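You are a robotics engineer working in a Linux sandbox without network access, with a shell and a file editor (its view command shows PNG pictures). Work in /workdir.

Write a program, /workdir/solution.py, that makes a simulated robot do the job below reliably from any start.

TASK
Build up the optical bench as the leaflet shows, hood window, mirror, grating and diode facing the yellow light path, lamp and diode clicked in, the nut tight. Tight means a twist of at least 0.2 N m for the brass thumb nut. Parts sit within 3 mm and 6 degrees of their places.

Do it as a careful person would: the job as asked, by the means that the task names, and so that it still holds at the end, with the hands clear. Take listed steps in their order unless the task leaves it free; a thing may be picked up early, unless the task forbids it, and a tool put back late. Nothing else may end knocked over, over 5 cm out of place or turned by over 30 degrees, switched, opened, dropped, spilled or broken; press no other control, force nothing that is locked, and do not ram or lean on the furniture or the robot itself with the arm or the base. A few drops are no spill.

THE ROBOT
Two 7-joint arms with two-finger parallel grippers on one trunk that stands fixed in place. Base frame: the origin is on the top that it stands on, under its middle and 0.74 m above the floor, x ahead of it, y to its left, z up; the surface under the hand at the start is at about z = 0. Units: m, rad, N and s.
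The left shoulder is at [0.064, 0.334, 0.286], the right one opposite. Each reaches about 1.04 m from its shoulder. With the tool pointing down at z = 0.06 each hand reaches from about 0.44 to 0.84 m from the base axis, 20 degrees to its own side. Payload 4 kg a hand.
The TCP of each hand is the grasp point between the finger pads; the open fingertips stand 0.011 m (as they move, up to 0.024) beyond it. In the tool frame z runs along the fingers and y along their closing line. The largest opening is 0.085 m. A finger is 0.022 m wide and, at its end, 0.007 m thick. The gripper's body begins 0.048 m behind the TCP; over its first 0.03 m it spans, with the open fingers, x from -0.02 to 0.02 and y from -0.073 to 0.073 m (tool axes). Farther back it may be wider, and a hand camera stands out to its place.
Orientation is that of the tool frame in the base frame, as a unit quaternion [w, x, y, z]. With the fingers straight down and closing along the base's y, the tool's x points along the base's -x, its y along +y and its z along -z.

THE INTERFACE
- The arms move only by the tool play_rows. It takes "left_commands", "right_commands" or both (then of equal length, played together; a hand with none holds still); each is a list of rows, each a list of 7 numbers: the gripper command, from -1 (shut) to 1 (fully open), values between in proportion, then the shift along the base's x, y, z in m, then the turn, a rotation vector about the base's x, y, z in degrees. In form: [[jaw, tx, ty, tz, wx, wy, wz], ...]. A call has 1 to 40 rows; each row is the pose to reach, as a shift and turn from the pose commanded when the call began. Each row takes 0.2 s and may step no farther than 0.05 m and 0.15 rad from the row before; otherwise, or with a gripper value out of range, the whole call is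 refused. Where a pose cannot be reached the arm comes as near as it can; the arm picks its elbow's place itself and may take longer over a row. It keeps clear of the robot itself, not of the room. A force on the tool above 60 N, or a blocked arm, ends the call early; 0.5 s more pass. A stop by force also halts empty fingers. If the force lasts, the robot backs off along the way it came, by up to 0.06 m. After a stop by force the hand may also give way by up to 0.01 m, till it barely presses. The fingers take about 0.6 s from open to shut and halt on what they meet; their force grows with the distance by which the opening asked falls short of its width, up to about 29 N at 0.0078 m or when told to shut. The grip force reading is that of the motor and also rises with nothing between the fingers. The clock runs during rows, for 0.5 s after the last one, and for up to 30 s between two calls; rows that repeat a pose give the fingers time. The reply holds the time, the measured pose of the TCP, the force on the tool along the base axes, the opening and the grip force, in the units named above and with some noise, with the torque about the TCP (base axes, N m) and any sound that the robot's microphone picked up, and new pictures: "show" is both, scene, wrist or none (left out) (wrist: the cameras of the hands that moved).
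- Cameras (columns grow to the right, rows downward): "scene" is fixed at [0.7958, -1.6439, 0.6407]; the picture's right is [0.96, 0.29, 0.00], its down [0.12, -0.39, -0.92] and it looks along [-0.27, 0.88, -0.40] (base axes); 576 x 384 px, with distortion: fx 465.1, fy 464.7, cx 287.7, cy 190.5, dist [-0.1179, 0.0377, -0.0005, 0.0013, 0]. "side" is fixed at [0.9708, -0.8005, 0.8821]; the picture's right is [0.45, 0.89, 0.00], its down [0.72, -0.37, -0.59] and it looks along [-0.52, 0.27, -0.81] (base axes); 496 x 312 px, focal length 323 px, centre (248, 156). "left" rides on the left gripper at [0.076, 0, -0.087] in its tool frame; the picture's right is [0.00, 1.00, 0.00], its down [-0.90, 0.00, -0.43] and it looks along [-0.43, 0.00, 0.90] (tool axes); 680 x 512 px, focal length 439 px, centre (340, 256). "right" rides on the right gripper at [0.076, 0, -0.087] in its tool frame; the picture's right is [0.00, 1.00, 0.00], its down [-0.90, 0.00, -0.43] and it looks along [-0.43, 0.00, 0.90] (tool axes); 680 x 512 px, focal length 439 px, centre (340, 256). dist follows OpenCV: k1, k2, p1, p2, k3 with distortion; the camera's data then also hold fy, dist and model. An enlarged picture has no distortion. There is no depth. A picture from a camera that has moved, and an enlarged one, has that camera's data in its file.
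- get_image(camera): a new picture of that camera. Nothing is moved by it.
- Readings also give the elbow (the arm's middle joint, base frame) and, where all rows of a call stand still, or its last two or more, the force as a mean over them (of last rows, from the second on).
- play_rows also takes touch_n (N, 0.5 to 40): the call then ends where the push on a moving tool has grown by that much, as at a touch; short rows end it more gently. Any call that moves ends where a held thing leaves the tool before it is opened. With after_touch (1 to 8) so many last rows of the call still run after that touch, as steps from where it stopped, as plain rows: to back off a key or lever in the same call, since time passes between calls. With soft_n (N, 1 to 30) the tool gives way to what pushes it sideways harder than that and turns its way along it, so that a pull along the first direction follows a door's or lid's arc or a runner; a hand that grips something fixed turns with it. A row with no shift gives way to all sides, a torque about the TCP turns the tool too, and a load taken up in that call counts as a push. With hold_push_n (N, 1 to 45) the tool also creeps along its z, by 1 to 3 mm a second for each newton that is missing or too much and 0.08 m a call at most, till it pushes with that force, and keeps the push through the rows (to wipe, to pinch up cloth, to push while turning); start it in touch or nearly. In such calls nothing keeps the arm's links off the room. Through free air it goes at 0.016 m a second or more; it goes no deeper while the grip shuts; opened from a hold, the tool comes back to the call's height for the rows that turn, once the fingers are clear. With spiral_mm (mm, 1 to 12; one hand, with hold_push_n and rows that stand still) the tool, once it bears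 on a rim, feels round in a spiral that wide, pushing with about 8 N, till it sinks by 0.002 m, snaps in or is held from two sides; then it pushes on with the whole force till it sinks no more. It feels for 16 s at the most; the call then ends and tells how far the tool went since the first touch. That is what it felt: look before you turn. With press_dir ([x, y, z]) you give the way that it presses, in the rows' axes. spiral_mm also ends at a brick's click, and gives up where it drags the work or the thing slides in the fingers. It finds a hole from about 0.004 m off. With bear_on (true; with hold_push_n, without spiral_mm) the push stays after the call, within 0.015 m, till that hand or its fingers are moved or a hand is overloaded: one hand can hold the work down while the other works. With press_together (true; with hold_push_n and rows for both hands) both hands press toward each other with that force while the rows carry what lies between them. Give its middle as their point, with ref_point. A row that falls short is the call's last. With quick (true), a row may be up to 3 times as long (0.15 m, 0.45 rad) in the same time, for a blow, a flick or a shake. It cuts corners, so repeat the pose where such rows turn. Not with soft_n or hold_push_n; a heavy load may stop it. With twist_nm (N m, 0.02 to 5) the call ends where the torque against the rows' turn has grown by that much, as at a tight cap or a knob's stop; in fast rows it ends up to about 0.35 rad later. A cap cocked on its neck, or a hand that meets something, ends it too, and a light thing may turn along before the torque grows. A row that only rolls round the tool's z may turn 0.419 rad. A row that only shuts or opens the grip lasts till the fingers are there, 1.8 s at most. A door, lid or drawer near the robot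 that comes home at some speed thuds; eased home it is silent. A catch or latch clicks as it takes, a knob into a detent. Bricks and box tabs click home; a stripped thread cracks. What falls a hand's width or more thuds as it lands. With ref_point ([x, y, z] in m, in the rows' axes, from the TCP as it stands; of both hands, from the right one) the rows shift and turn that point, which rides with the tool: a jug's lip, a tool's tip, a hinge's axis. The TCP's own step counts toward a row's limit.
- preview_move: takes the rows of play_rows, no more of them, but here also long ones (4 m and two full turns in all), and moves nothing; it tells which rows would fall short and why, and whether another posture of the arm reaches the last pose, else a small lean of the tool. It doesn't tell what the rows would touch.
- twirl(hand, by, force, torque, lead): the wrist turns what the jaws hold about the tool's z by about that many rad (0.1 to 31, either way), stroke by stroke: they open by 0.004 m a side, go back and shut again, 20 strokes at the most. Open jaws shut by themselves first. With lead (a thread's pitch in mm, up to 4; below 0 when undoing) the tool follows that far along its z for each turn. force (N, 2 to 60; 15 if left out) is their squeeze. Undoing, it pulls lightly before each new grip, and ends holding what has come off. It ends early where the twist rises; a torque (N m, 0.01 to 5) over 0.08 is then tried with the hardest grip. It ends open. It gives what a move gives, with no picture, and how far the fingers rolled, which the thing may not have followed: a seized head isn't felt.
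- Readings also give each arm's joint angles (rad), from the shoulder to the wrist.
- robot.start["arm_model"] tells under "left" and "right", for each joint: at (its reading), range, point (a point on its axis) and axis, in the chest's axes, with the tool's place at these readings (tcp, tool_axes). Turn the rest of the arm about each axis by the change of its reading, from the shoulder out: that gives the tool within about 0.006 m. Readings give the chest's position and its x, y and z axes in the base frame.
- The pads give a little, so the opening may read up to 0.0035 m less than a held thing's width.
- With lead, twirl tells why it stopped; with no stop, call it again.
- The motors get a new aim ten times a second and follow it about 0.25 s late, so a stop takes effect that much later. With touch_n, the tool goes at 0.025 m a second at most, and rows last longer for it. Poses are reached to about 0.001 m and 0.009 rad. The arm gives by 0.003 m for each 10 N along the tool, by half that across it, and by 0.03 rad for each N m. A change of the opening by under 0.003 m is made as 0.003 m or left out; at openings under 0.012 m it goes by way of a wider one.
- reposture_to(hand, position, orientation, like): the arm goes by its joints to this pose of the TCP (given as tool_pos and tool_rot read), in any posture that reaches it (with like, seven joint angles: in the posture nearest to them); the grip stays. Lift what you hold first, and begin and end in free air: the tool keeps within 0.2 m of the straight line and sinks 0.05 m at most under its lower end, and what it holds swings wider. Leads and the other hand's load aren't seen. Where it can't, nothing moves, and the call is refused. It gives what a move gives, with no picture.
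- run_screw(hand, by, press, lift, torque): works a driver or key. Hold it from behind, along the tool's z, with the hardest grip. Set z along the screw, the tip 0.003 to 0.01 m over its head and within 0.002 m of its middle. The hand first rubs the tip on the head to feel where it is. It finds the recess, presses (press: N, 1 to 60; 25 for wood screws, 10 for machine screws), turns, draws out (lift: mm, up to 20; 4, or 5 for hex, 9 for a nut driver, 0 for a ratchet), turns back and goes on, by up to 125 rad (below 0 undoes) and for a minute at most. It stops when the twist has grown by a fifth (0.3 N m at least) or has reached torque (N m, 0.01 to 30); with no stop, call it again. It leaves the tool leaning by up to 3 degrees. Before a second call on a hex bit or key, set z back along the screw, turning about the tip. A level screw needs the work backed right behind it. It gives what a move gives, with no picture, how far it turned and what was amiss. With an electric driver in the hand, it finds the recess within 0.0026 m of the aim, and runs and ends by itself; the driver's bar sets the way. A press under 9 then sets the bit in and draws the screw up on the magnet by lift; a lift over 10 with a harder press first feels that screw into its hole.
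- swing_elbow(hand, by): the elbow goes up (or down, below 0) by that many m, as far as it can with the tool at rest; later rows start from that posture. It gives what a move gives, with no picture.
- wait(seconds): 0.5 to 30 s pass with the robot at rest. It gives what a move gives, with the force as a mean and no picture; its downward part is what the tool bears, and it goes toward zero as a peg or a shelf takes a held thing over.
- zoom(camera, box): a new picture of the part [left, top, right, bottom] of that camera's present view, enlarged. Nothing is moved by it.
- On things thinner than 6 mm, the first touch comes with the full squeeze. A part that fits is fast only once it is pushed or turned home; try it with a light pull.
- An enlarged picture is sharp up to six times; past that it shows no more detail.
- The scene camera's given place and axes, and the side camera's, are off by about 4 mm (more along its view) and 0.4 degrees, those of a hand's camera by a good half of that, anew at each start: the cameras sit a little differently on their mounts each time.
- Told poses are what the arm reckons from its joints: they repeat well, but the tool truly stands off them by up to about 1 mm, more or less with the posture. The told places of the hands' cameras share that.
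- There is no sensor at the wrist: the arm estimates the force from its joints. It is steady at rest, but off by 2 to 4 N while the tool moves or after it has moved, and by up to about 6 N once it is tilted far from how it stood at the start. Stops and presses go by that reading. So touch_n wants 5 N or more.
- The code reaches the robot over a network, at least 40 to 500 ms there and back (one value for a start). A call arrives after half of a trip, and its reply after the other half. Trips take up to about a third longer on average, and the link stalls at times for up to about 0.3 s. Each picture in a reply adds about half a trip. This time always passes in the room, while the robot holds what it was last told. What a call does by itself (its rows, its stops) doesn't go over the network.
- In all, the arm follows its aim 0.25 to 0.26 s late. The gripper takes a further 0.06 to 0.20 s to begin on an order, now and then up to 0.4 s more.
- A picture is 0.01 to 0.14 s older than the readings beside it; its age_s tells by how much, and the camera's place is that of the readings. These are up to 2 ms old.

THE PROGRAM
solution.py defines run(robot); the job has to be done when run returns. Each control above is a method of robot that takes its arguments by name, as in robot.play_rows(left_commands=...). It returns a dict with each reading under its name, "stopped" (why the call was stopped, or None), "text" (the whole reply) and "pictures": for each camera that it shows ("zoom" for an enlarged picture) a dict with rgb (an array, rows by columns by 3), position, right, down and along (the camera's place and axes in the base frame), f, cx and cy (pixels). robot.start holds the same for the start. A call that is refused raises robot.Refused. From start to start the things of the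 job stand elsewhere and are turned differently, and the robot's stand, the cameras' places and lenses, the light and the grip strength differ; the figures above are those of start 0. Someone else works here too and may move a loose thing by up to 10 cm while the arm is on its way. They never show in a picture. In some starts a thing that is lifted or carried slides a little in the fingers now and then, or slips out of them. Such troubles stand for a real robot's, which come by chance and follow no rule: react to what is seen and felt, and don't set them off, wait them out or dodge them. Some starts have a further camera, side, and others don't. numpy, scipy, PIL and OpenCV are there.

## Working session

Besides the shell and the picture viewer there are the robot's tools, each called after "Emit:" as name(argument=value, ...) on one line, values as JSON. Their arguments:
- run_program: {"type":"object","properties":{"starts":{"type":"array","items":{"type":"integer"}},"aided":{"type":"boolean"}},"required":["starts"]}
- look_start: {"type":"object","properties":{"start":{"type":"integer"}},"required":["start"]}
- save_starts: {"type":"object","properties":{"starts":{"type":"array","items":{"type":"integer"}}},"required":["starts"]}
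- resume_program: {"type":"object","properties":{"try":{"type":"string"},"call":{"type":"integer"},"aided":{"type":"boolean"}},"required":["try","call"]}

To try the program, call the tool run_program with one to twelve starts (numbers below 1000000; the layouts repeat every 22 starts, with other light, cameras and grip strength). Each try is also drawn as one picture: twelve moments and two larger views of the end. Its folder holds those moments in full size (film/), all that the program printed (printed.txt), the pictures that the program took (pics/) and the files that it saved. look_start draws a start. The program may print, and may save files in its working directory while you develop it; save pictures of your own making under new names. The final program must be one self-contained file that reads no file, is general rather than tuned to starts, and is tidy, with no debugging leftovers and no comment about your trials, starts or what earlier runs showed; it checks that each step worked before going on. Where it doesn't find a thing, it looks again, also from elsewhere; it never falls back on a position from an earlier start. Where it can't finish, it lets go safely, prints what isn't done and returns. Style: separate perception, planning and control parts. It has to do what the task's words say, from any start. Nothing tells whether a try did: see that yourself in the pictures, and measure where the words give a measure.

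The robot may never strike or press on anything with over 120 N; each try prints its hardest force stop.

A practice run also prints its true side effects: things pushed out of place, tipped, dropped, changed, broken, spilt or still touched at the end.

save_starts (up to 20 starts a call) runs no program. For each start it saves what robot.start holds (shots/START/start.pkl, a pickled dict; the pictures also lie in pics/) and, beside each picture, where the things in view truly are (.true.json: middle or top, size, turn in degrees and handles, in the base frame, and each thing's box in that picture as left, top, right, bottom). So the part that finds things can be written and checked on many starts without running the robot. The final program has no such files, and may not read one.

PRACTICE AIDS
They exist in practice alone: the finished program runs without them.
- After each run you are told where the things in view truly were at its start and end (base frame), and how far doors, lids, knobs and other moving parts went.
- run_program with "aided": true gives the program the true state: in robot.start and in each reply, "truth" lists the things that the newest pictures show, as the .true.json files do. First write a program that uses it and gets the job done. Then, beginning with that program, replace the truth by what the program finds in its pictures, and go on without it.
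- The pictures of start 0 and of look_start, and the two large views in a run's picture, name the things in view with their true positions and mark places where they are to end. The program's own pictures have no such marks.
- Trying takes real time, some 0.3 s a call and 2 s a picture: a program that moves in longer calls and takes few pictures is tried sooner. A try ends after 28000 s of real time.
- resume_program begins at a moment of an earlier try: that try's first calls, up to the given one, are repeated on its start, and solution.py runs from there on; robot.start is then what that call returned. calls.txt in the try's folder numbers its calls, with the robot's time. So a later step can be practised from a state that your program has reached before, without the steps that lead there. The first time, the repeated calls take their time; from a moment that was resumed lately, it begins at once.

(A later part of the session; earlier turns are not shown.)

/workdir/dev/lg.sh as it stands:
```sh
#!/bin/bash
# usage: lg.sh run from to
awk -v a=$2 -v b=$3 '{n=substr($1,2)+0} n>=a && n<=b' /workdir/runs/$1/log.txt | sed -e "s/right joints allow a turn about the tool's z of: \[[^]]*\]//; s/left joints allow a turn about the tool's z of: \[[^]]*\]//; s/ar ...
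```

```bash
cd /workdir; ls runs/017_start37; grep -H "BUG\|PINCH\|REFUSED" runs/017_*/log.txt | cut -c6-150 | head -60; dev/lg.sh 017_start37 0 600 150 | grep -v "go q\|bench True\|grip " | cut -c1-130 | sed -n 1,400p | awk 'NR<=140'
```

```text
calls.txt
dbg
film
film.png
log.txt
pics
printed.txt
record.pkl
solution.py
state
017_start30/log.txt:[26] REFUSED reposture_to it found no way there; nothing moved
017_start30/log.txt:[222] grasp mirror w51 sp9 cost 16.9 tilt 30/61 PINCH 5.0s
017_start30/log.txt:[225] grasp mirror w51 sp9 cost 16.2 tilt 30/59 PINCH 4.6s
017_start30/log.txt:[242] grasp mirror w35 sp9 cost 13.7 tilt 0/90 PINCH 0.6s
017_start30/log.txt:[248] grasp mirror w35 sp9 cost 13.6 tilt 0/90 PINCH 0.7s
017_start30/log.txt:[251] grasp mirror w35 sp9 cost 13.0 tilt 0/90 PINCH 0.5s
017_start30/log.txt:[267] grasp mirror w34 sp9 cost 13.6 tilt 0/90 PINCH 0.5s
017_start30/log.txt:[273] grasp mirror w34 sp9 cost 13.5 tilt 0/90 PINCH 0.6s
017_start30/log.txt:[276] grasp mirror w34 sp9 cost 13.0 tilt 0/90 PINCH 0.4s
017_start32/log.txt:[198] grasp diode w45 sp9 cost 14.5 tilt 30/91 PINCH 3.5s
017_start32/log.txt:[205] grasp diode w45 sp9 cost 14.5 tilt 30/91 PINCH 3.5s
017_start32/log.txt:[208] grasp diode w45 sp9 cost 13.8 tilt 30/90 PINCH 2.7s
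017_start32/log.txt:[295] grasp cell w58 sp9 cost 11.1 tilt 50/50 PINCH 1.9s
017_start32/log.txt:[302] grasp cell w58 sp9 cost 10.9 tilt 50/50 PINCH 2.0s
017_start32/log.txt:[306] grasp cell w58 sp9 cost 10.3 tilt 50/50 PINCH 2.0s
017_start32/log.txt:[319] grasp cell w54 sp9 cost 10.7 tilt 50/50 PINCH 2.1s
017_start32/log.txt:[325] grasp cell w54 sp9 cost 10.6 tilt 50/50 PINCH 2.2s
017_start32/log.txt:[329] grasp cell w54 sp9 cost 9.9 tilt 50/50 PINCH 2.1s
017_start35/log.txt:[60] REFUSED reposture_to it found no way there; nothing moved
017_start35/log.txt:[133] REFUSED reposture_to it found no way there; nothing moved
017_start37/log.txt:[87] grasp hood w46 sp9 cost 10.1 tilt 0/100 PINCH 0.3s
017_start37/log.txt:[96] grasp hood w47 sp9 cost 10.1 tilt 0/100 PINCH 0.4s
017_start37/log.txt:[99] grasp hood w47 sp9 cost 9.4 tilt 0/101 PINCH 0.4s
017_start37/log.txt:[180] grasp lens w31 sp9 cost 9.9 tilt 20/20 PINCH 4.9s
017_start37/log.txt:[188] grasp lens w31 sp9 cost 10.5 tilt 20/21 PINCH 6.5s
017_start37/log.txt:[333] REFUSED reposture_to it found no way there; nothing moved
017_start37/log.txt:[356] grasp diode w45 sp9 cost 28.9 tilt 0/96 PINCH 1.1s
017_start37/log.txt:[359] grasp diode w45 sp9 cost 28.1 tilt 0/96 PINCH 0.5s
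017_start37/log.txt:[375] grasp diode w30 sp9 cost 28.2 tilt 0/96 PINCH 0.4s
017_start37/log.txt:[378] grasp diode w30 sp9 cost 27.5 tilt 0/97 PINCH 0.2s
017_start37/log.txt:[395] grasp diode w30 sp9 cost 28.6 tilt 0/96 PINCH 0.7s
017_start37/log.txt:[398] grasp diode w30 sp9 cost 28.0 tilt 0/96 PINCH 0.4s
017_start37/log.txt:[416] grasp diode w36 sp9 cost 28.5 tilt 0/97 PINCH 0.6s
017_start37/log.txt:[419] grasp diode w36 sp9 cost 27.8 tilt 0/96 PINCH 0.3s
017_start37/log.txt:[435] grasp diode w34 sp9 cost 28.9 tilt 0/97 PINCH 0.9s
017_start37/log.txt:[438] grasp diode w33 sp9 cost 28.2 tilt 0/96 PINCH 0.4s
017_start37/log.txt:[454] grasp diode w47 sp9 cost 29.2 tilt 0/97 PINCH 1.1s
017_start37/log.txt:[457] grasp diode w47 sp9 cost 28.6 tilt 0/96 PINCH 0.7s
017_start37/log.txt:[473] grasp diode w40 sp9 cost 28.8 tilt 0/96 PINCH 0.7s
017_start37/log.txt:[476] grasp diode w30 sp9 cost 28.9 tilt 10/86 PINCH 0.9s
017_start37/log.txt:[479] grasp diode w30 sp9 cost 28.3 tilt 10/85 PINCH 0.5s
017_start37/log.txt:[495] grasp diode w49 sp9 cost 29.1 tilt 0/97 PINCH 0.9s
017_start37/log.txt:[498] grasp diode w48 sp9 cost 28.4 tilt 0/97 PINCH 0.5s
017_start37/log.txt:[514] grasp diode w47 sp9 cost 30.1 tilt 0/97 PINCH 2.0s
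017_start37/log.txt:[517] grasp diode w47 sp9 cost 29.5 tilt 0/96 PINCH 1.5s
017_start37/log.txt:[533] grasp diode w30 sp9 cost 29.1 tilt 0/96 PINCH 1.0s
017_start37/log.txt:[536] grasp diode w30 sp9 cost 28.5 tilt 0/95 PINCH 0.6s
017_start38/log.txt:[161] grasp diode w50 sp9 cost 15.1 tilt 20/86 PINCH 3.5s
017_start38/log.txt:[168] grasp diode w50 sp9 cost 14.8 tilt 20/85 PINCH 3.3s
017_start38/log.txt:[172] grasp diode w50 sp9 cost 14.6 tilt 30/82 PINCH 3.2s
017_start38/log.txt:[207] REFUSED reposture_to it found no way there; nothing moved
017_start46/log.txt:[215] REFUSED reposture_to it found no way there; nothing moved
017_start46/log.txt:[249] grasp cell w61 sp9 cost 9.3 tilt 50/62 PINCH 2.7s
017_start46/log.txt:[257] grasp cell w60 sp9 cost 9.8 tilt 50/63 PINCH 2.7s
017_start46/log.txt:[261] grasp cell w60 sp9 cost 9.1 tilt 50/63 PINCH 2.6s
017_start47/log.txt:[30] grasp lamp w37 sp9 cost 12.0 tilt 10/99 PINCH 1.0s
017_start51/log.txt:[103] grasp hood w74 sp9 cost 10.6 tilt 20/81 PINCH 0.5s
017_start51/log.txt:[111] grasp hood w74 sp9 cost 10.4 tilt 20/81 PINCH 0.4s
017_start51/log.txt:[116] grasp hood w74 sp9 cost 9.8 tilt 20/81 PINCH 0.4s
017_start51/log.txt:[221] REFUSED reposture_to it found no way there; nothing moved
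[3]   no route
[3]   no route
[3]   no route
[3]   no route
[3]   no route
[3]   no route
[3]   no route
[3]   no route
[3]   no route
[29] find lens ([ 228.1, -237. ,   26.4]), [0.  , 0.01, 1.  ])) 0.8s
[29] find mirror ([ 215.1, -591.3,   26.7]), [-0., -0.,  1.])) 0.9s
[29] find grating ([ 187.1, -775.2,    8.5]), [-1.  , -0.02, -0.02])) 0.9s
[29] find diode ([  82.7, -716.7,    4.7]), [ 0.99,  0.04, -0.1 ])) 1.0s
[29] find slit ([ 203.7, -206.6,   28. ]), [-0., -0.,  1.])) 1.2s
[29] find nut ([ 159.7, -545.5,    9.9]), [-0.35,  0.66,  0.66])) 0.9s
[29] find hood ([160.2,  11.5,  23.6]), [-0.98, -0.04, -0.18])) 3.1s
[29] find cell ([ 213.8, -650.6,   23.9]), [-0.04,  0.01,  1.  ])) 1.6s
[29] find lamp ([ 298.3, -211.4,   11.9]), [-1.  ,  0.06, -0.07])) 1.1s
[29] == advance lamp t56
[29] grasp lamp w26 sp9 cost 11.0 tilt 18/105 0.2s
[29] == inspect lamp t56
[38]  review lamp True m0.74 [ 0.4  1.  -1.3] 0.4deg low -2.0 
[38] grasp lamp w26 sp9 cost 11.3 tilt 19/105 0.4s
[41]  follow lamp True m0.68 [ 0.9 -1.2  0. ] 0.9deg low -2.0 
[41] grasp lamp w26 sp9 cost 10.5 tilt 18/105 0.3s
[44]   move touch=8 off [-0.3  0.1 -0.3] F [-1.  -1.2  1. ] w34.3 
[47]  held lamp m0.76 [ 0.4 -0.9  0.7] rot [ 0.  0. -0.]
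[47] place lamp ('rest [-0.96 -0.26 -0.07] at [  87.5 -631.5   14.5]', 'tilt 12') 1.2s
[51]  held lamp m0.79 [0.  0.1 0. ] rot [0. 0. 0.]
[53]   move touch=6 off [ 0.1 -0.1 -0.6] F [-1.   0.7 -0.3] w25.9 
[55] == advance lamp t139
[55] grasp lamp w26 sp9 cost 6.0 tilt 57/37 0.0s
[59]  follow lamp True m0.71 [3.2 2.8 0.1] 0.7deg low -1.2 
[59] grasp lamp w26 sp9 cost 5.1 tilt 63/30 0.1s
[62]   move touch=8 off [0.1 0.4 0.1] F [-2.2 -1.6  1.7] w34.3 
[65]  held lamp m0.79 [-0.9 -0.5  0.2] rot [-0. -0. -0.]
[65] place lamp ('seat', 'tilt 30') 0.0s
[70]  held lamp m0.70 [ 0.2 -0.1  0.3] rot [ 1.1  0.2 -1.3]
[72]  held lamp m0.75 [-0.1 -0.2 -0.2] rot [-0.  0. -0.]
[74]   move touch=8 off [0.  0.1 6.7] F [-2.5  0.   0.7] w25.9 the force on the tool changed 
[76]  held lamp m0.76 [ 0.1 -0.   0.1] rot [0. 0. 0.]
[78]   move touch=8 off [-1.  -1.2  5. ] F [-2.7 -1.1  1.4] w25.9 the force on the tool changed 
[80]  held lamp m0.86 [ 0.   0.2 -0.1] rot [-0.  0.  0.]
[83]   TEXT  | heard: snap
[84]   press True went [ 0.  -0.1 -1.1] F [9.4, 12.5, 16.0, 0.5]
[87] == advance hood t211
[87] grasp hood w46 sp9 cost 10.1 tilt 0/100 PINCH 0.3s
[87] == inspect hood t211
[96]  review hood True m0.76 [ 0.6  1.5 -0.7] 2.8deg low -2.2 
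[96] grasp hood w47 sp9 cost 10.1 tilt 0/100 PINCH 0.4s
[99]  follow hood True m0.55 [-1.3 -0.3 -0. ] 0.8deg low -2.4 
[99] grasp hood w47 sp9 cost 9.4 tilt 0/101 PINCH 0.4s
[102]   move touch=8 off [-0.1 -0.4 -0.7] F [-1.6  1.3  0.4] w55.3 
[104] == free_hand t250
[106]   move touch=6 off [0.  0.2 0.3] F [-1.8  0.5 -0.3] w45.5 
[108] == advance hood t258
[108] == search hood t258
[116] find hood ([201.9,  -6.8,  22.9]), [-0.93,  0.3 , -0.19])) 1.2s
[116] == advance hood t271
[116] grasp hood w40 sp9 cost 8.1 tilt 12/105 0.1s
[116] == inspect hood t271
[122]  review hood True m0.65 [-0.6  0.2 -1.8] 1.3deg low -4.1 
[122] grasp hood w40 sp9 cost 8.0 tilt 13/105 0.2s
[125]  follow hood True m0.51 [-0.9  0.8  0. ] 1.1deg low -4.2 
[125] grasp hood w40 sp9 cost 7.5 tilt 13/105 0.1s
[128]   move touch=8 off [0.7 0.  0.4] F [-1.9  0.9  0.5] w49.3 
[131]  held hood m0.56 [-0.3 -0.8 -0.5] rot [-0.  0.  0.]
[131] place hood ('rest [-0.52  0.85  0.07] at [  68.1 -686.8   20. ]', 'tilt 34') 1.5s
[136]  held hood m0.61 [ 0.2 -0.2  0.1] rot [ 0. -0.  0.]
[138]   move touch=6 off [0.2 0.1 1.9] F [-2.3  2.5  1.2] w38.8 the force on the tool changed 
[140] == advance hood t336
[140] grasp hood w45 sp9 cost 4.2 tilt 57/30 0.0s
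[144]  follow hood True m0.43 [2.9 3.7 0. ] 7.9deg low 0.5 
[144] grasp hood w45 sp9 cost 3.3 tilt 60/30 0.2s
[147]   move touch=8 off [ 0.6 -0.   0.2] F [-4.3 -0.7  0.7] w53.9 
[150]  held hood m0.76 [ 2.5 -0.7 -0.7] rot [-0.  0.  0.]
[150] place hood ('seat', 'tilt 30') 0.0s
[155]  held hood m0.46 [-0.  -0.4  0. ] rot [0. 0. 0.]
[157]  held hood m0.46 [-0.  -0.2  0.1] rot [-0. -0. -0.]
[159]   move touch=8 off [1.  1.6 2.2] F [-1.1  1.8  0.2] w44.4 the force on the tool changed 
[162] == inspect hood t403
[170]  review hood True m0.84 [-1.6 -1.8 -2.1] 1.7deg low 13.3 misfit [ 0.2 -0.5 -0.8] 2.0
[170] == advance lens t417
[170] grasp lens w14 sp9 cost 7.9 tilt 23/23 0.6s
[170] == inspect lens t417
[177]  review lens True m1.43 [ 0.4  0.3 -0.4] 0.9deg low 5.9 
[177] grasp lens w14 sp9 cost 7.9 tilt 23/23 0.7s
[180]  follow lens True m0.80 [-0.4 -0.  -5.9] 0.2deg low -0.0 
[180] grasp lens w31 sp9 cost 9.9 tilt 20/20 PINCH 4.9s
[183]  follow lens True m0.78 [ 0.8 -0.4 -0. ] 0.3deg low 0.0 
[183] grasp lens w30 sp6 cost 8.7 tilt 30/30 2.0s
[186]  follow lens True m0.91 [-4.4 -6.3  0.3] 0.7deg low 0.2 
[186] grasp lens w30 sp6 cost 9.2 tilt 22/23 2.1s
[188]  follow lens True m1.00 [1.1 2.9 0.1] 0.4deg low 0.2 
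[188] grasp lens w31 sp9 cost 10.5 tilt 20/21 PINCH 6.5s
[192]  follow lens True m0.79 [ 3.3  3.5 -0.4] 1.0deg low 0.0 
[192] == free_hand t491
[192] == advance lens t491
[192] grasp lens w30 sp6 cost 8.7 tilt 30/30 1.8s
[192] == inspect lens t491
[201]  review lens True m1.00 [-0.8  1.3  8. ] 1.0deg low 8.0 
[201] grasp lens w14 sp9 cost 6.9 tilt 15/15 0.5s
[204]  follow lens True m1.00 [ 2.5 -0.7 -0.1] 0.8deg low 7.9 
[204] grasp lens w30 sp6 cost 5.7 tilt 30/30 0.3s
[208]  follow lens True m1.49 [-1.6  2.6 -0.1] 0.7deg low 7.8 
[208] grasp lens w30 sp6 cost 6.0 tilt 29/30 0.5s
[211]   move touch=8 off [-0.6  0.4 -0.3] F [-0.4  1.6  0.7] w36.0 
[214]  held lens m1.57 [ 0.4 -1.4  0.9] rot [-0.  0. -0.]
[214] place lens ('seat', 'tilt 30') 0.0s
[219]  held lens m1.52 [-0.1 -0.  -0.1] rot [ 0.  0. -0.]
[221]  held lens m1.49 [0.1 0.3 0.3] rot [0. 0. 0.]
[223]   move touch=8 off [ 0.6 -1.2  1.9] F [-1.5  1.6  1.4] w30.1 the force on the tool changed 
[226]  follow lens True m1.39 [-0.2  0.8  0.1] 1.2deg low 14.4 misfit [0.6 0.4 0.8] 1.1
[226] == advance slit t564
[226] grasp slit w32 sp9 cost 2.2 tilt 22/23 0.0s
[231]  follow slit True m1.50 [ 2.5  1.6 -0.1] 0.5deg low 7.9 
[231] grasp slit w32 sp9 cost 1.5 tilt 23/23 0.2s
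[234]   move touch=8 off [-0.6  0.3  0.2] F [-1.7  1.8 -0.1] w40.9 
[237]  held slit m1.81 [ 0.3 -1.2  0.8] rot [-0. -0. -0.]
[237] place slit ('seat', 'tilt 23') 0.0s
[241]  held slit m1.75 [-0.1 -0.1 -0.2] rot [-0.  0. -0.]
[243]  held slit m1.72 [ 0.1 -0.   0.3] rot [-0.  0. -0.]
[245]   move touch=8 off [-0.3 -0.3  1.8] F [-0.1  1.2  1. ] w31.8 the force on the tool changed 
[248]  follow slit True m1.50 [-0.1 -0.1 -0.1] 0.4deg low 14.1 misfit [ 0.4 -0.5  0.7] 0.2
[248] == advance mirror t604
[248] grasp mirror w34 sp9 cost 1.4 tilt 15/15 0.1s
[252]  follow mirror True m1.36 [ 1.1  1.3 -0. ] 1.0deg low 6.5 
[252] grasp mirror w34 sp9 cost 0.8 tilt 14/15 0.2s
[255]   move touch=8 off [0.3 0.6 0.5] F [-0.8  2.3  0.7] w42.7 
[258]  held mirror m1.47 [ 0.1 -1.2  0.6] rot [-0.  0. -0.]
[258] place mirror ('seat', 'tilt 15') 0.0s
[261]  held mirror m1.39 [-0.  -0.1  0. ] rot [-0.  0. -0.]
[263]  held mirror m1.37 [-0.  -0.1 -0. ] rot [0. 0. 0.]
[265]   move touch=8 off [ 0.4 -0.4  1.4] F [0.6 0.7 2.9] w33.9 
[268]  follow mirror True m1.23 [-0.2 -0.2 -0. ] 1.1deg low 13.5 misfit [-0.5  0.3  0.3] 1.4
[268] == advance grating t638
[268] grasp grating w34 sp9 cost 8.2 tilt 38/52 0.0s
[271]  follow grating True m1.28 [ 0.5 -1.  -0. ] 1.3deg low -1.1 
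[271] grasp grating w34 sp9 cost 7.2 tilt 38/52 0.1s
[274]   move touch=8 off [ 0.1 -0.7 -0.6] F [-2.5  1.1  0.3] w42.7 
```

```bash
cd /workdir; F='go q\|bench True\|grip \|held .* rot \[ *-\?0\. *-\?0\. *-\?0\. *\]'; dev/lg.sh 017_start30 25 110 150 | grep -v "$F" | cut -c1-130; echo ...; dev/lg.sh 017_start30 220 330 150 | grep -v "$F" | cut -c1-130
```

```text
[26] REFUSED reposture_to it found no way there; nothing moved
[31] find lens ([ 182.3, -342.3,   20. ]), [0., 0., 1.])) 1.0s
[31] find mirror ([ 705.9, -761.5,    8.7]), [-0.99,  0.11,  0.12])) 1.0s
[31] find grating ([ 583.7, -665.6,   26.8]), [0.03, 0.03, 1.  ])) 1.1s
[31] find diode ([ 641.4, -581.8,   11.3]), [ 0.97, -0.  ,  0.22])) 1.0s
[31] find slit ([ 371.8, -317.2,   28. ]), [ 0., -0.,  1.])) 1.2s
[31] find nut ([ 687.4, -792.9,    5.8]), [-0.03,  0.03,  1.  ])) 0.9s
[31] find hood ([ 300. , -231.8,   41. ]), [-0., -0.,  1.])) 3.7s
[31] find cell ([ 674.3, -663.5,   25. ]), [ 0., -0.,  1.])) 1.1s
[31] find lamp ([ 264.3, -441.1,   13.1]), [ 0.37,  0.93, -0.08])) 0.9s
[31] == advance lamp t68
[31] grasp lamp w26 sp9 cost 10.1 tilt 11/105 0.1s
[31] == inspect lamp t68
[37]  review lamp True m0.46 [-0.1 -0.1 -0.1] 4.5deg low 0.0 
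[37] grasp lamp w26 sp9 cost 9.8 tilt 15/105 0.2s
[40]  follow lamp True m0.62 [-0.9 -0.7 -0. ] 2.4deg low 0.2 
[40] grasp lamp w26 sp9 cost 9.2 tilt 13/105 0.2s
[43]   move touch=8 off [0.4 0.2 0.4] F [1.3 0.6 0.7] w35.3 
[46] place lamp ('rest [-0.    1.   -0.07] at [ 529.7 -684.    14.5]', 'tilt 11') 0.6s
[51]   move touch=6 off [ 1.3 -0.1  1. ] F [ 0.2 -0.7  0.7] w25.6 
[53] == advance lamp t123
[53] grasp lamp w26 sp9 cost 4.7 tilt 64/30 0.0s
[56]  follow lamp True m0.67 [-1.6  1.2 -0. ] 0.9deg low 0.5 
[56] grasp lamp w26 sp9 cost 3.9 tilt 63/30 0.1s
[59]   move touch=8 off [-0.7  0.2 -0.5] F [-4.8  0.8  1.6] w35.6 
[62] place lamp ('seat', 'tilt 30') 0.0s
[66]  held lamp m0.90 [0.5 0.9 1.5] rot [-0.   2.8 -0.5]
[66]  bench False s0.03 [0. 0. 0.] 0.00deg z-0.6
[66] == resurvey t154
[90]  bench False s0.05 [0. 0. 0.] 0.00deg z-0.6
[90]  follow lens True m0.88 [-0.1 -0.1 -0. ] 0.4deg low 0.0 
[90]  follow mirror True m0.92 [-0.8  0.7 -0.5] 1.3deg low -0.6 
[90]  follow grating True m0.80 [-1.  -0.4  0.1] 3.0deg low 5.7 
[90]  follow diode True m1.04 [-0.2  0.1 -0.8] 1.9deg low -0.8 
[90]  follow slit True m0.73 [ 0.4  0.4 -1.3] 0.6deg low 6.6 
[90]  follow nut True m0.76 [-1.2  1.6  1.7] 2.7deg low 0.0 
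[90]  follow hood True m0.72 [-0.5  0.3  0. ] 0.4deg low 8.0 
[90]  follow cell True m0.80 [-0.3 -0.3  0.2] 1.7deg low 7.5 
[92]  held lamp m0.51 [4.8 0.1 6.1] rot [ 0.6 -9.1 -0.9]
[94]  held lamp m0.71 [0.6 0.1 1.4] rot [-0.5  1.3  0.3]
[98]   move touch=8 off [ 0.3 -0.  12.4] F [-0.7  0.8 -1.3] w21.6 the force on the tool changed 
[102]   move touch=8 off [ 0.2  0.2 12.4] F [0.2 2.1 2.2] w21.6 the force on the tool changed 
[104]  held lamp m0.79 [-1.   0.  -1.4] rot [-0.5 -1.5  0.3]
[108]   move touch=8 off [-0.1 -0.5 12.4] F [ 0.6 -0.5  2.5] w21.6 the force on the tool changed 
...
[222]  review mirror True m1.29 [-1.  -0.9  2.5] 2.8deg low 1.5 
[222] grasp mirror w51 sp9 cost 16.9 tilt 30/61 PINCH 5.0s
[225]  follow mirror True m1.31 [-0.2  0.3 -0.1] 2.9deg low 1.7 
[225] grasp mirror w51 sp9 cost 16.2 tilt 30/59 PINCH 4.6s
[228]   move touch=8 off [ 0.9 -0.2 -0.1] F [-2.3 -2.5  1.8] w60.5 
[230] == free_hand t513
[233]   move touch=6 off [ 0.6 -0.4  2. ] F [-2.7 -4.7  3.3] w50.0 the force on the tool changed 
[235] == advance mirror t524
[235] == search mirror t524
[242] find mirror ([ 589.3, -552.2,    7.5]), [-1., -0., -0.])) 0.8s
[242] == advance mirror t536
[242] grasp mirror w35 sp9 cost 13.7 tilt 0/90 PINCH 0.6s
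[242] == inspect mirror t536
[248]  review mirror True m1.41 [-0.3 -0.4 -0. ] 0.2deg low -0.0 
[248] grasp mirror w35 sp9 cost 13.6 tilt 0/90 PINCH 0.7s
[251]  follow mirror True m1.52 [-1.1  1.  -0. ] 0.3deg low 0.0 
[251] grasp mirror w35 sp9 cost 13.0 tilt 0/90 PINCH 0.5s
[254]   move touch=8 off [0.7 0.1 0.1] F [1.1 1.  0.9] w44.5 
[256] == free_hand t564
[258]   move touch=6 off [ 0.5 -0.1  0.4] F [ 1.4  0.3 -0.3] w34.0 
[260] == advance mirror t571
[260] == search mirror t571
[267] find mirror ([ 590.4, -552.3,    7.5]), [-1., -0.,  0.])) 0.7s
[267] == advance mirror t582
[267] grasp mirror w34 sp9 cost 13.6 tilt 0/90 PINCH 0.5s
[267] == inspect mirror t582
[273]  review mirror True m1.28 [-1.  0.  1.] 0.5deg low 1.0 
[273] grasp mirror w34 sp9 cost 13.5 tilt 0/90 PINCH 0.6s
[276]  follow mirror True m1.50 [ 2.9 -0.1 -1. ] 0.4deg low 0.0 
[276] grasp mirror w34 sp9 cost 13.0 tilt 0/90 PINCH 0.4s
[279]   move touch=8 off [-0.1 -0.1  0.4] F [-0.6  0.4  1. ] w43.6 
[281] == free_hand t613
[283]   move touch=6 off [ 0.1 -0.2  0.6] F [ 0.9 -2.9  2.5] w34.0 
[285] == advance mirror t621
[285] == search mirror t621
[292] find mirror ([ 590.9, -552.1,    7.5]), [-1.,  0., -0.])) 0.6s
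[292] == advance mirror t633
[292] grasp mirror w34 sp9 cost 6.2 tilt 30/60 0.0s
[295]  follow mirror True m1.50 [-1.5  0.9  0. ] 0.5deg low -0.1 
[295] grasp mirror w34 sp9 cost 5.7 tilt 30/60 0.2s
[298]   move touch=8 off [ 0.   0.1 -0. ] F [1.4 0.9 1.3] w43.6 
[301] place mirror ('rest [0. 0. 1.] at [ 589.5 -533.     0. ]', 'tilt 60') 0.1s
[307]   move touch=6 off [-0.   0.5 -0.4] F [-0.3  3.8  2.6] w34.0 
[309] == inspect mirror t672
[319]  review mirror True m0.99 [-1.   0.4  1. ] 0.9deg low 0.0 
[319] == advance mirror t687
[319] grasp mirror w34 sp9 cost 1.2 tilt 0/0 0.0s
[322]  follow mirror True m1.38 [-2.2  1.8 -0. ] 0.7deg low -0.0 
[322] grasp mirror w34 sp9 cost 0.5 tilt 0/0 0.2s
[325]   move touch=8 off [-0.9  0.1  0.4] F [-0.8 -1.2  2.6] w43.2 
[328] place mirror ('seat', 'tilt 0') 0.0s
```

```bash
cd /workdir; F='go q\|bench True\|held .* rot \[ *-\?0\. *-\?0\. *-\?0\. *\]'; for r in 35 38 46 51; do echo "#### $r"; for n in $(grep "PRINT Trying" runs/017_start$r/log.txt | sed 's/\].*//; s/\[//'); do dev/lg.sh 017_start$r $((n-9)) $((n+7)) 150 | grep -v "$F" | cut -c1-130; echo ...; done; done
```

```text
#### 35
[85]  review hood True m0.94 [ 0.7  0.4 -0.9] 2.1deg low -1.6 
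[85] grasp hood w40 sp9 cost 9.0 tilt 37/120 0.2s
[86]   grip 49.0 -> 49.3 F [ 1.7 -3.2 -1.4]
[88]  follow hood True m0.89 [-0.   0.3  0. ] 1.7deg low -1.3 
[88] grasp hood w40 sp9 cost 8.4 tilt 37/120 0.2s
[91]   move touch=8 off [ 0.1  0.7 -0.4] F [ 1.  -3.1 -0.4] w49.3 
[92]   grip 0.0 -> 39.9 F [ 1.  -3.4 -0.4]
[93]   TEXT  | stopped in row 5 (left hand): the held thing left the tool; the commanded pose is now the measured one
[93]   move  off [ -0.3   0.5 -10.8] F [ 1.2 -0.6 -2.2] w11.9 the held thing left the tool; 
[93] PRINT Trying again: the hood has left the hand.
[93] == free_hand t238
[93] == advance hood t238
[93] == search hood t238
[94]   grip 85.2 -> 84.7 F [ 2.1 -0.2 -1.3]
[100] find hood ([756.8, 808.9,  20.2]), [-0.53,  0.85,  0.08])) 1.2s
[100] == advance hood t252
[100] grasp hood w40 sp9 cost 8.7 tilt 37/120 0.2s
[100] == inspect hood t252
...
#### 38
[266]   grip 34.1 -> 34.0 F [-0.3  1.3  0.6]
[267] == inspect nut t556
[268]   grip 85.2 -> 85.3 F [-0.3 -0.2  0.3]
[275]  review nut False m-0.73 [0. 0. 0.] 0.0deg low -0.0 
[275] PRINT Trying again: the nut is not where it should be.
[275] == free_hand t569
[275] == advance nut t569
[275] == search nut t569
[281] find nut ([414.3, 307.8,   6.7]), [-0.04,  0.  ,  1.  ])) 0.4s
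[281] == advance nut t576
[281] grasp nut w25 sp9 cost 2.6 tilt 18/15 0.2s
[282]   grip 34.1 -> 34.4 F [0.1 0.8 0.8]
...
#### 46
[309]  follow nut True m1.27 [-0.1 -0.7  0. ] 0.4deg low -1.5 
[309] grasp nut w25 sp9 cost 8.2 tilt 35/83 1.1s
[312]   move touch=8 off [ 0.  -0.4 -0.5] F [0.2 2.8 0.4] w34.6 
[313]   grip 0.0 -> 25.6 F [ 0.6  1.5 -0.1]
[315] place nut ('rest [-0.97  0.26  0.  ] at [ 579.8 -703.1   12.6]', 'tilt 10') 0.6s
[316]   TEXT stopped (right hand): the held thing left the tool; the commanded pose is now the measured one
[316] PRINT Trying again: stopped (right hand): the held thing left the tool; the commanded pose is now the measured one.
[316] == free_hand t704
[316] == advance nut t704
[316] == search nut t704
[317]   grip 85.2 -> 85.3 F [-1.9  1.2  1.3]
[323] find nut ([ 668.7, -808.4,    9.5]), [-0.02,  0.08,  1.  ])) 0.5s
[323] == advance nut t715
[323] grasp nut w25 sp9 cost 4.7 tilt 29/30 0.6s
...
#### 51
[79]  follow hood True m1.04 [-0. -0. -0.] 1.5deg low -0.3 
[79] grasp hood w45 sp9 cost 7.0 tilt 16/90 0.1s
[82]   move touch=8 off [-0.4 -0.7 -0.4] F [-1.5  1.1  2. ] w54.1 
[83]   grip 0.0 -> 45.6 F [-1.6  0.8  2.2]
[85] place hood ('rest [-0.52 -0.85  0.07] at [ 584.4 -451.8   20. ]', 'tilt 4') 0.6s
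[86]   TEXT stopped (right hand): the held thing left the tool; the commanded pose is now the measured one
[86] PRINT Trying again: stopped (right hand): the held thing left the tool; the commanded pose is now the measured one.
[86] == free_hand t186
[86] == advance hood t186
[86] == search hood t186
[87]   grip 85.2 -> 85.1 F [-0.6 -0.1  1. ]
[93] find hood False 1.6s
...
[174]  review lens True m1.60 [ 0.2 -0.1  0. ] 0.2deg low 0.0 
[174] grasp lens w40 sp9 cost 7.5 tilt 22/90 0.5s
[175]   grip 49.0 -> 48.8 F [0.6 0.2 0.2]
[177]  follow lens True m1.76 [-0.  -0.3 -0. ] 0.0deg low 0.0 
[177] grasp lens w40 sp9 cost 6.9 tilt 22/90 0.3s
[180]   move touch=8 off [0.1 0.2 0.7] F [ 0.6 -0.3  0.4] w48.8 
[181]   grip 0.0 -> 40.0 F [ 0.5 -0.3  3.8]
[182]   TEXT  | stopped in row 6 (right hand): the held thing left the tool; the commanded pose is now the measured one
[182]   move  off [-0.5 -0.2 -6.1] F [-1.1  0.2 -1.3] w0.0 the held thing left the tool; 
[182] PRINT Trying again: the lens has left the hand.
[182] == free_hand t400
[182] == advance lens t400
[182] == search lens t400
[183]   grip 85.2 -> 85.1 F [-1.   0.1 -1.3]
[189] find lens ([ 253.6, -365.1,    7. ]), [-1., -0.,  0.])) 0.6s
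[189] == advance lens t411
[189] grasp lens w30 sp9 cost 7.7 tilt 23/112 0.4s
[189] == inspect lens t411
...
[346]  follow cell True m1.25 [-0.1 -0.  -0. ] 0.2deg low 0.0 
[346] grasp cell w53 sp9 cost 9.7 tilt 53/53 0.2s
[349]   move touch=8 off [ 0.  -0.7  0.2] F [-1.2 -1.1  2.6] w62.1 
[350]   grip 0.0 -> 52.8 F [-1.5 -0.2  2.7]
[352] place cell ('rest [0. 0. 1.] at [ 641.1 -585.4    0. ]', 'tilt 53') 0.2s
[354]   TEXT heard: thud | stopped (right hand): the held thing left the tool; the commanded pose is now the measured one
[354] PRINT Trying again: stopped (right hand): the held thing left the tool; the commanded pose is now the measured one.
[354] == free_hand t760
[354] == advance cell t760
[354] == search cell t760
[355]   grip 85.2 -> 85.1 F [-0.5 -0.4  1.7]
[361] find cell ([ 820.9, -789.4,   17. ]), [-0., -0.,  1.])) 1.1s
[361] == advance cell t778
[361] grasp cell w53 sp9 cost 9.0 tilt 37/38 0.1s
[361] == inspect cell t778
...
[393]  follow cell True m0.99 [-0.6  0.5 -0.2] 0.3deg low 16.0 misfit [-0.4  0.1  0.3] 0.5
[393] == advance nut t875
[393] grasp nut w25 sp9 cost 6.6 tilt 14/68 0.2s
[394]   grip 34.1 -> 34.7 F [-0.5 -0.5  1.7]
[397]  follow nut True m0.95 [-0.5 -0.  -0. ] 3.7deg low 0.8 
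[397] grasp nut w25 sp9 cost 5.7 tilt 14/68 0.3s
[400]   move touch=8 off [ 0.2 -0.4 -0.4] F [0.3 0.  2.5] w34.7 
[401]   grip 0.0 -> 25.6 F [0.  0.3 2.6]
[402]   TEXT  | stopped in row 6 (right hand): the held thing left the tool; the commanded pose is now the measured one
[402]   move  off [ 0.3  0.3 -1.9] F [ 0.3 -0.3  1.8] w0.0 the held thing left the tool; 
[402] PRINT Trying again: the nut has left the hand.
[402] == free_hand t899
[402] == advance nut t899
[402] == search nut t899
[403]   grip 85.2 -> 85.1 F [ 0.4 -0.2  1.6]
[409] find nut ([ 782.8, -815.5,   12.6]), [ 0., -1., -0.])) 0.4s
[409] == advance nut t913
[409] grasp nut w15 sp9 cost 8.7 tilt 30/90 0.2s
[409] == inspect nut t913
...
[415]  review nut True m1.04 [-0.6  0.2 -0. ] 0.2deg low 0.0 
[415] grasp nut w15 sp9 cost 8.7 tilt 30/90 0.3s
[416]   grip 24.0 -> 24.3 F [-1.3 -0.3  1.4]
[418]  follow nut True m1.04 [-0.1  0.2  0. ] 0.6deg low 0.0 
[418] grasp nut w15 sp9 cost 8.0 tilt 30/90 0.3s
[421]   move touch=8 off [ 0.4  0.2 -0.3] F [-0.7  1.6  3.5] w24.3 
[422]   grip 0.0 -> 14.7 F [-1.   1.1  4.2]
[423]   TEXT  | stopped in row 5 (right hand): the held thing left the tool; the commanded pose is now the measured one
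[423]   move  off [  0.   -0.1 -14.8] F [-0.9 -0.2  0.1] w0.0 the held thing left the tool; 
[423] PRINT Trying again: the nut has left the hand.
[423] == free_hand t946
[423] == advance nut t946
[423] == search nut t946
[424]   grip 85.2 -> 85.1 F [-0.2 -0.1  1. ]
[430] find nut ([ 773.4, -804.9,   13.7]), [ 0.72, -0.69,  0.01])) 0.4s
[430] == advance nut t958
[430] grasp nut w15 sp9 cost 9.2 tilt 30/90 0.4s
[430] == inspect nut t958
...
[453]   move touch=6 off [ 0.7 -0.4  1.4] F [-0.6 -1.   0.9] w14.7 
[454]   grip 24.0 -> 24.3 F [-0.7 -1.5  1.6]
[455] == advance nut t1011
[455] grasp nut w25 sp9 cost 4.2 tilt 60/30 0.0s
[456]   grip 34.1 -> 34.4 F [-0.8 -0.8  0.6]
[459]  follow nut False m-0.73 [0. 0. 0.] 0.0deg low 0.9 
[459] PRINT Trying again: the nut is not where it was.
[459] == free_hand t1022
[459] == advance nut t1022
[459] == search nut t1022
[460]   grip 85.2 -> 85.1 F [ 0.2 -0.4  0.9]
...
```

```bash
cd /workdir; cat dev/src/40_limb.py; cat dev/src/34_search.py | sed -n 1,183p
```

```text
# ======================================================================================
# Planning
# ======================================================================================

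class Limb:
    """The geometry of one arm; the left one is the mirror image of the right one."""

    LOW = np.array([-3.054, -2.199, -3.054, 0.035, -3.054, -2.042, -3.054])
    HIGH = np.array([3.054, 2.199, 3.054, 2.53, 3.054, 2.042, 3.054])
    AXES = ((2, 1), (1, 1), (2, -1), (1, 1), (2, -1), (1, 1), (2, -1))
    LINKS = np.array([[0.06, -0.33, 0.2858], [0, -0.0054, 0], [0, -0.0064, 0.2104], [0, 0.0064, 0.2104],
                      [0, 0.0064, 0.2084], [0, 0.0002, 0.1059], [0, 0.0002, 0.1675]])
    UPPER, FORE, FLANGE, WRIST = 0.4208, 0.3143, 0.142, 0.3095
    LEVERS = np.array([0.7, 0.7, 0.5, 0.55, 0.25, 0.3, 0.2])
    SWIVELS = np.radians([-54, -36, -18, 0, 18, 36, 54])

    def __init__(self, side):
        self.mirror = np.array([1.0, 1.0 if side == "right" else -1.0, 1.0])
        self.shoulder = self.LINKS[0] * self.mirror

    def chain(self, q):
        """The joints' places and axes, and the tool's pose."""
        R, place = np.eye(3), np.zeros(np.shape(q)[:-1] + (3,))
        places, axes = [], []
        for k, (link, (axis, sign)) in enumerate(zip(self.LINKS, self.AXES)):
            place = place + R @ link
            R = R @ about(axis, sign * q[..., k])
            places.append(place * self.mirror)
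            axes.append(sign * R[..., axis] * self.mirror * self.mirror[1])
        tool = pose(R * (-1, -1, 1) * np.outer(self.mirror, self.mirror), (place + self.FLANGE * R[..., 2]) * self.mirror)
        return np.stack(places, -2), np.stack(axes, -2), tool

    def tool(self, q):
        return self.chain(q)[2]

    def balls(self, q):
        """Balls that cover the upper arm and the forearm: centres, radii."""
        places = self.chain(q)[0]
        shoulder, elbow, wrist = places[..., 0:1, :], places[..., 3:4, :], places[..., 5:6, :]
        upper, fore = np.linspace(0, 1, 7)[:, None], np.linspace(0, 1, 6)[1:, None]
        return (np.concatenate([shoulder + upper * (elbow - shoulder), elbow + fore * (wrist - elbow)], -2),
                np.array([0.07] + [0.06] * 5 + [0.07] + [0.052] * 5))

    def links(self, q):
        """The column, the upper arm and the forearm, as a shape that hides things."""
        shoulder, elbow, wrist = self.chain(q)[0][[0, 3, 5]]
        shape = Shape()
        for a, b in ((shoulder * (1, 1, 0), shoulder + 0.04 * Z), (shoulder, elbow), (elbow, wrist)):
            shape.solids.append(Solid(frame(*(a + b) / 2 / MM, unit(b - a)), (0.056, 0.056, np.linalg.norm(b - a) / 2), True))
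        return shape

    def postures(self, T):
        """Joint angles that nearly reach the tool poses, for several places of the elbow."""
        R = rot(T) * np.outer(self.mirror, self.mirror)
        wrist = pos(T) * self.mirror - self.WRIST * R[..., 2] - self.LINKS[0]
        span, way = np.linalg.norm(wrist, axis=-1), unit(wrist)
        bend = np.arccos(np.clip((span ** 2 - self.UPPER ** 2 - self.FORE ** 2) / (2 * self.UPPER * self.FORE), -1, 1))
        ahead = (self.UPPER ** 2 - self.FORE ** 2 + span ** 2) / (2 * span)
        aside = unit(cross(Z, way))
        out = (np.cos(self.SWIVELS)[:, None] * cross(way, aside)[..., None, :]
               + np.sin(self.SWIVELS)[:, None] * aside[..., None, :])
        elbow = (ahead[..., None] * way)[..., None, :] + np.sqrt(np.maximum(self.UPPER ** 2 - ahead ** 2, 0))[..., None, None] * out
        upper, fore = unit(elbow), wrist[..., None, :] - elbow
        q1, q2 = np.arctan2(upper[..., 1], upper[..., 0]), np.arccos(np.clip(upper[..., 2], -1, 1))
        base = about(2, q1) @ about(1, q2)
        fore = np.einsum("...ji,...j->...i", base, fore)
        q3, q4 = -np.arctan2(fore[..., 1], fore[..., 0]), np.broadcast_to(bend[..., None], q1.shape)
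        W = transposed(base @ about(2, -q3) @ about(1, q4)) @ (R * (-1, -1, 1))[..., None, :, :]
        back = np.cos(q3) < 0
        q1, q2, q3 = q1 - back * np.pi * np.sign(q1), np.where(back, -q2, q2), q3 - back * np.pi * np.sign(q3)
        return np.stack([q1, q2, q3, q4, -np.arctan2(W[..., 1, 2], W[..., 0, 2]), np.arccos(np.clip(W[..., 2, 2], -1, 1)),
                         -np.arctan2(W[..., 2, 1], -W[..., 2, 0])], -1)

    def room(self, q):
        """How far postures keep off the joints' limits and off singular postures, beyond a margin."""
        room = np.minimum(q - self.LOW, self.HIGH - q) - (0.1, 0.1, 0.15, 0.03, 0.15, 0.05, 0.1)
        return np.minimum(room.min(-1), np.minimum(q[..., 3] - 0.3, q[..., 5] - 0.15))

    def strain(self, q):
        """How awkward postures are."""
        room = self.room(q)
        return np.where(room > 0.04, 8 * np.maximum(0.29 - room, 0) ** 2, np.inf)

    def between(self, a, b):
        """Postures on the joints' straight way, at which the hand lies no more than 2 cm apart."""
        return np.linspace(a, b, int(np.abs(b - a) @ self.LEVERS / 0.02) + 3)

    def track(self, q, T):
        """The postures with which the arm would follow rows of tool poses (rows along the first axis), and its misses."""
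        path, misses = [], []
        for goal in T:
            for _ in range(3):
                places, axes, tool = self.chain(q)
                J = np.concatenate([cross(axes, pos(tool)[..., None, :] - places), 0.3 * axes], -1)
                miss = np.concatenate([pos(goal) - pos(tool), 0.15 * cross(transposed(rot(tool)), transposed(rot(goal))).sum(-2)], -1)
                step = (J @ np.linalg.solve(transposed(J) @ J + 2e-4 * np.eye(6), miss[..., None]))[..., 0]
                q = np.clip(q + np.clip(step, -0.3, 0.3), self.LOW + 0.03, self.HIGH - 0.03)
            path.append(q)
            misses.append(np.linalg.norm(miss, axis=-1))
        return np.array(path), np.array(misses)


def find_caddies(views, centre):
    """The caddies that the views show near a place, as (shape, pose)."""
    cell, steps = 4 * MM, np.arange(-0.6, 0.6, 4 * MM)
    cells = grid(centre[0] + steps, centre[1] + steps, [8 * MM])
    votes, seen = np.zeros((2, len(steps), len(steps)))
    for view in views:
        tone, shown = overhead(view, np.float32(view.has("tan")) - view.has("table"), cells, votes.shape)
        votes, seen = votes + tone * shown, seen + np.abs(tone) * shown
    places = best_rectangles(votes / (seen + 0.5), (0.17, 0.13), cell, 3)
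    found = []
    for i, j, yaw in places:
        place = np.array([centre[0] + steps[i], centre[1] + steps[j], 0])
        share, shape, T = max((fit_flat(shape, [(place, yaw)], best_views(views, place, 0.1)) for shape in CADDIES),
                              key=lambda result: result[0])
        if share > 0.3:
            found.append((shape, T))
    return found


def best_views(views, place, reach, count=4):
    """Sharp views from different sides that show the place, with some bare ground round it."""
    ring = place + reach * np.vstack([heading(np.arange(24) * np.pi / 12) * r for r in (0.7, 1.1, 1.5)])
    worth = np.zeros(len(views))
    for k, view in enumerate(views):
        uv, depth, shown = view.shows(np.vstack([place, ring]))
        bare = np.isin(view.labels_at(uv[shown]), [LABELS.index(name) for name in GROUND])
        if shown[0]:
            worth[k] = min(bare.mean() + 0.02, 0.4) * np.sqrt(shown.mean() * min(view.f / depth[0], 2500))
    ways, chosen = unit([pos(view.T) - place for view in views]), []
    floor = 0.12 * worth.max(initial=0)
    while len(chosen) < count and worth.max(initial=0) > floor:
        chosen.append(worth.argmax())
        worth *= np.minimum(1, 0.3 + 1.5 * np.linalg.norm(ways - ways[chosen[-1]], axis=1))
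        worth[chosen[-1]] = 0
    return [views[k] for k in chosen]


def likely_places(labels, views, centre, span, known):
    """Places near a centre where the views agree on a small unknown thing with these labels, the likeliest first."""
    steps = np.arange(-span, span, 6 * MM)
    cells = grid(centre[0] + steps, centre[1] + steps, np.array([8, 16, 24, 34, 46, 64]) * MM)
    votes, seen = np.zeros((2, len(cells)))
    for view in views:
        uv, scale = view.project(cells)[0], MM * view.f / view.project(centre)[1]
        explained = view.explained(known)
        openness = np.clip(2.5 * blurred(explained, 90 * scale) - 0.5, 0, 1) * view.past_hand
        votes += sample(openness * blurred(view.has(*labels) * (1 - explained) - 0.4 * view.has(*GROUND), 14 * scale), uv)
        seen += sample(np.maximum(openness, np.float32(0.3) * view.past_hand), uv)
    score = ndimage.gaussian_filter(np.maximum(votes / (seen + 1), 0).reshape(len(steps), len(steps), -1), 0.8)
    peaks = np.flatnonzero((score == ndimage.maximum_filter(score, (5, 5, 9))) & (score > 0.05))
    return cells[peaks[np.argsort(-score.ravel()[peaks])]]


def colour_match(shape, T, views, others=(), samples=None):
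    """How well the views' labels go with the shape at each pose; 1 if they all do.

    With a number of samples it is a quick guess, which takes no account of what is hidden.
    """
    pick = shape.order[:samples or 500]
    points, normals, areas = shape.points[pick], shape.normals[pick], shape.areas[pick]
    world, total = carry(T, points), np.zeros(len(T))
    for view in views:
        way = unit(carry(inverse(T), pos(view.T)[None]) - shape.middle)[:, 0]
        facing = way @ normals.T
        owner, index = np.nonzero(facing > 0)
        if samples:
            uv, shown = view.project(world[owner, index])[0], True
        else:
            uv, _, shown = view.shows(world[owner, index], others)
            shown[shown] = ~shape.hides(points[index[shown]], way[owner[shown]])
        colours = shape.colours[pick][index]
        reflected = 2 * facing[owner, index] * (rot(T)[:, 2] @ normals.T)[owner, index] - dot(rot(T)[:, 2], way)[owner]
        colours[(colours == COLOURS.index("metal")) & (reflected < 0)] = COLOURS.index("mirroring")
        agreement = AGREEMENT[colours, view.labels_at(uv)]
        total += np.bincount(owner, shown * agreement * areas[index] * facing[owner, index], len(T))
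    return total / (len(views) * areas.sum() / 4)


def merit(shape, T, views, others=(), slack=0.8 * MM):
    """How well the views bear out the shape at each pose, by its edges and by its colours."""
    found, due = edge_support(shape, T, views, slack, others)
    usual = 0.4 * len(views) * shape.length @ shape.weight
    return 1.5 * (found - 0.15 * due) / (0.5 * due + 0.5 * usual) + 0.5 * colour_match(shape, T, views, others)


def lowest(shape, T):
    return (rot(T)[..., 2, :] @ shape.corners.T).min(-1) + T[..., 2, 3]


def distinct(part, T, count, angle):
    """The first few of the poses that differ from each other by more than an angle or a few millimetres."""
    centres, kept = carry(T, part.shape.middle[None])[:, 0], []
    for k in range(len(T)):
        turns = angle_between(rot(T[kept])[:, None], rot(T[k] @ part.twins)).min(1)
        if not ((turns < angle) & (np.linalg.norm(centres[kept] - centres[k], axis=1) < angle * 0.02)).any():
            kept.append(k)
            if len(kept) == count:
                break
    return T[kept]


FLIPS = pose(Rotation.create_group("O").as_matrix())


def turned_over(part, T):
    """The poses that a part could be mistaken for: quarter turns about its own middle or axis."""
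    spins = pose(about(2, np.arange(12) * np.pi / 6)) if part is HOOD else FLIPS[:0]
    middle = part.shape.middle * (Z if part is HOOD else 1)
    turns = np.concatenate([FLIPS, spins, spins @ pose(about(0, np.pi))])
    return T @ pose(t=middle) @ turns @ pose(t=-middle)


def laid_flat(shape, T):
    """The poses turned so that their most upright axis is upright, standing on the table and on a caddy."""
    up = rot(T)[np.arange(len(T)), :, np.abs(rot(T)[:, 2]).argmax(1)]
    up = up * np.sign(up[:, 2:])
    T = turned(T, unit(cross(up, Z)) * np.arccos(np.minimum(up[:, 2:], 1)), carry(T, shape.middle[None])[:, 0])
    return np.concatenate([shifted(T, (level - lowest(shape, T))[:, None] * Z) for level in (0, 8 * MM)])


def is_flat(shape, T):
    """Whether poses are such as laid_flat gives."""
    return (np.abs(rot(T)[..., 2, :]).max(-1) > 1 - 1e-9) & (np.abs(np.abs(lowest(shape, T) - 4 * MM) - 4 * MM) < 1e-6)


def jittered(shape, T, size, rng):
    """The poses moved at random by about so much."""
    centres = carry(T, shape.middle[None])[:, 0]
    return shifted(turned(T, rng.normal(0, 0.6 * size / shape.reach, centres.shape), centres), rng.normal(0, 0.7 * size, centres.shape))


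def refine(part, T, views, others=(), slacks=(2.5, 1.5, 1)):
    """Fits the poses to the views; returns them and their merits, the best first.  Lying flat counts a little."""
    shape, slacks = part.shape, np.array(slacks) * MM
    T = fit(shape, T, views, slacks, others)
    flat = laid_flat(shape, T)
    flat = flat[np.abs(carry(flat, shape.corners) - np.tile(carry(T, shape.corners), (2, 1, 1))).max((1, 2)) < 6 * MM]
    if len(flat):
        T = np.concatenate([fit(shape, distinct(part, flat, 12, 0.1), views, slacks[1:], others, freedom=FLAT), T])
    worth = merit(shape, T, views, others, slacks[-1]) + 0.04 * is_flat(shape, T) - 40 * np.maximum(-lowest(shape, T) - 1.5 * MM, 0)
    order = np.argsort(-worth)
    return T[order], worth[order]


def guesses(part, place, views, level):
    """Poses near a place, on ground of about this level, whose colours go with the views, found by random climbing."""
    shape, rng, count = part.shape, np.random.default_rng(1), 120 if part.is_round else 500
    R = Rotation.random(count, rng).as_matrix()
    R[::2] = about(2, rng.uniform(0, 2 * np.pi, count // 2)) @ rot(FLIPS[rng.integers(24, size=count // 2)])
    T = pose(R, place + rng.normal(0, 8 * MM, (count, 3)) - R @ shape.middle)
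    T = shifted(T, (level + rng.uniform(0, 10 * MM, count) - lowest(shape, T))[:, None] * Z)
    worth = np.full(count, -np.inf)
    for size in np.geomspace(8 * MM, 1.5 * MM, 15):
        trial = jittered(shape, T, size, rng)
        low = lowest(shape, trial)
        gain = colour_match(shape, trial, views, samples=110) - 25 * (np.maximum(-low, 0) + np.maximum(low - level - 0.012, 0))
        T[gain > worth], worth = trial[gain > worth], np.maximum(gain, worth)
    return distinct(part, T[np.argsort(-worth)], 14 if part.is_round else 36, 0.35)


def search(part, T, views, others):
    """The poses of a part that the views bear out best, and their merits, starting from rough poses."""
    shape, rng = part.shape, np.random.default_rng(2)
    T, worth = refine(part, fit(shape, T, views, np.array([4, 3]) * MM, stride=2), views)
    if worth[0] < 0.45 * part.enough:
        return T, worth
    T, _ = refine(part, distinct(part, np.concatenate([T[:3], turned_over(part, T[0])]), 50, 0.15), views)
    T = distinct(part, T, 4, 0.15)
    T, _ = refine(part, np.concatenate([T, jittered(shape, T[[0, 0, 1 % len(T)] * 7], 4 * MM, rng)]), views)
    return refine(part, distinct(part, T, 5, 0.15), views, others, (1.5, 1, 0.8))


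def overflow(part, T, views, known):
    """The share of a thin band round the part's outline that has its labels too, and is no known thing."""
    shares = []
    for view in views:
        scale = MM * view.f / view.project(pos(T))[1]
        away = cv2.distanceTransform(np.uint8(1 - view.outline([(part.shape, T)])), cv2.DIST_L2, 3) / scale
        band = (away > 3) & (away < 8) & view.past_hand
        shares.append((view.has(*part.labels) & (view.explained(known) == 0))[band].sum() / (band.sum() + 1))
    return np.median(shares)
```

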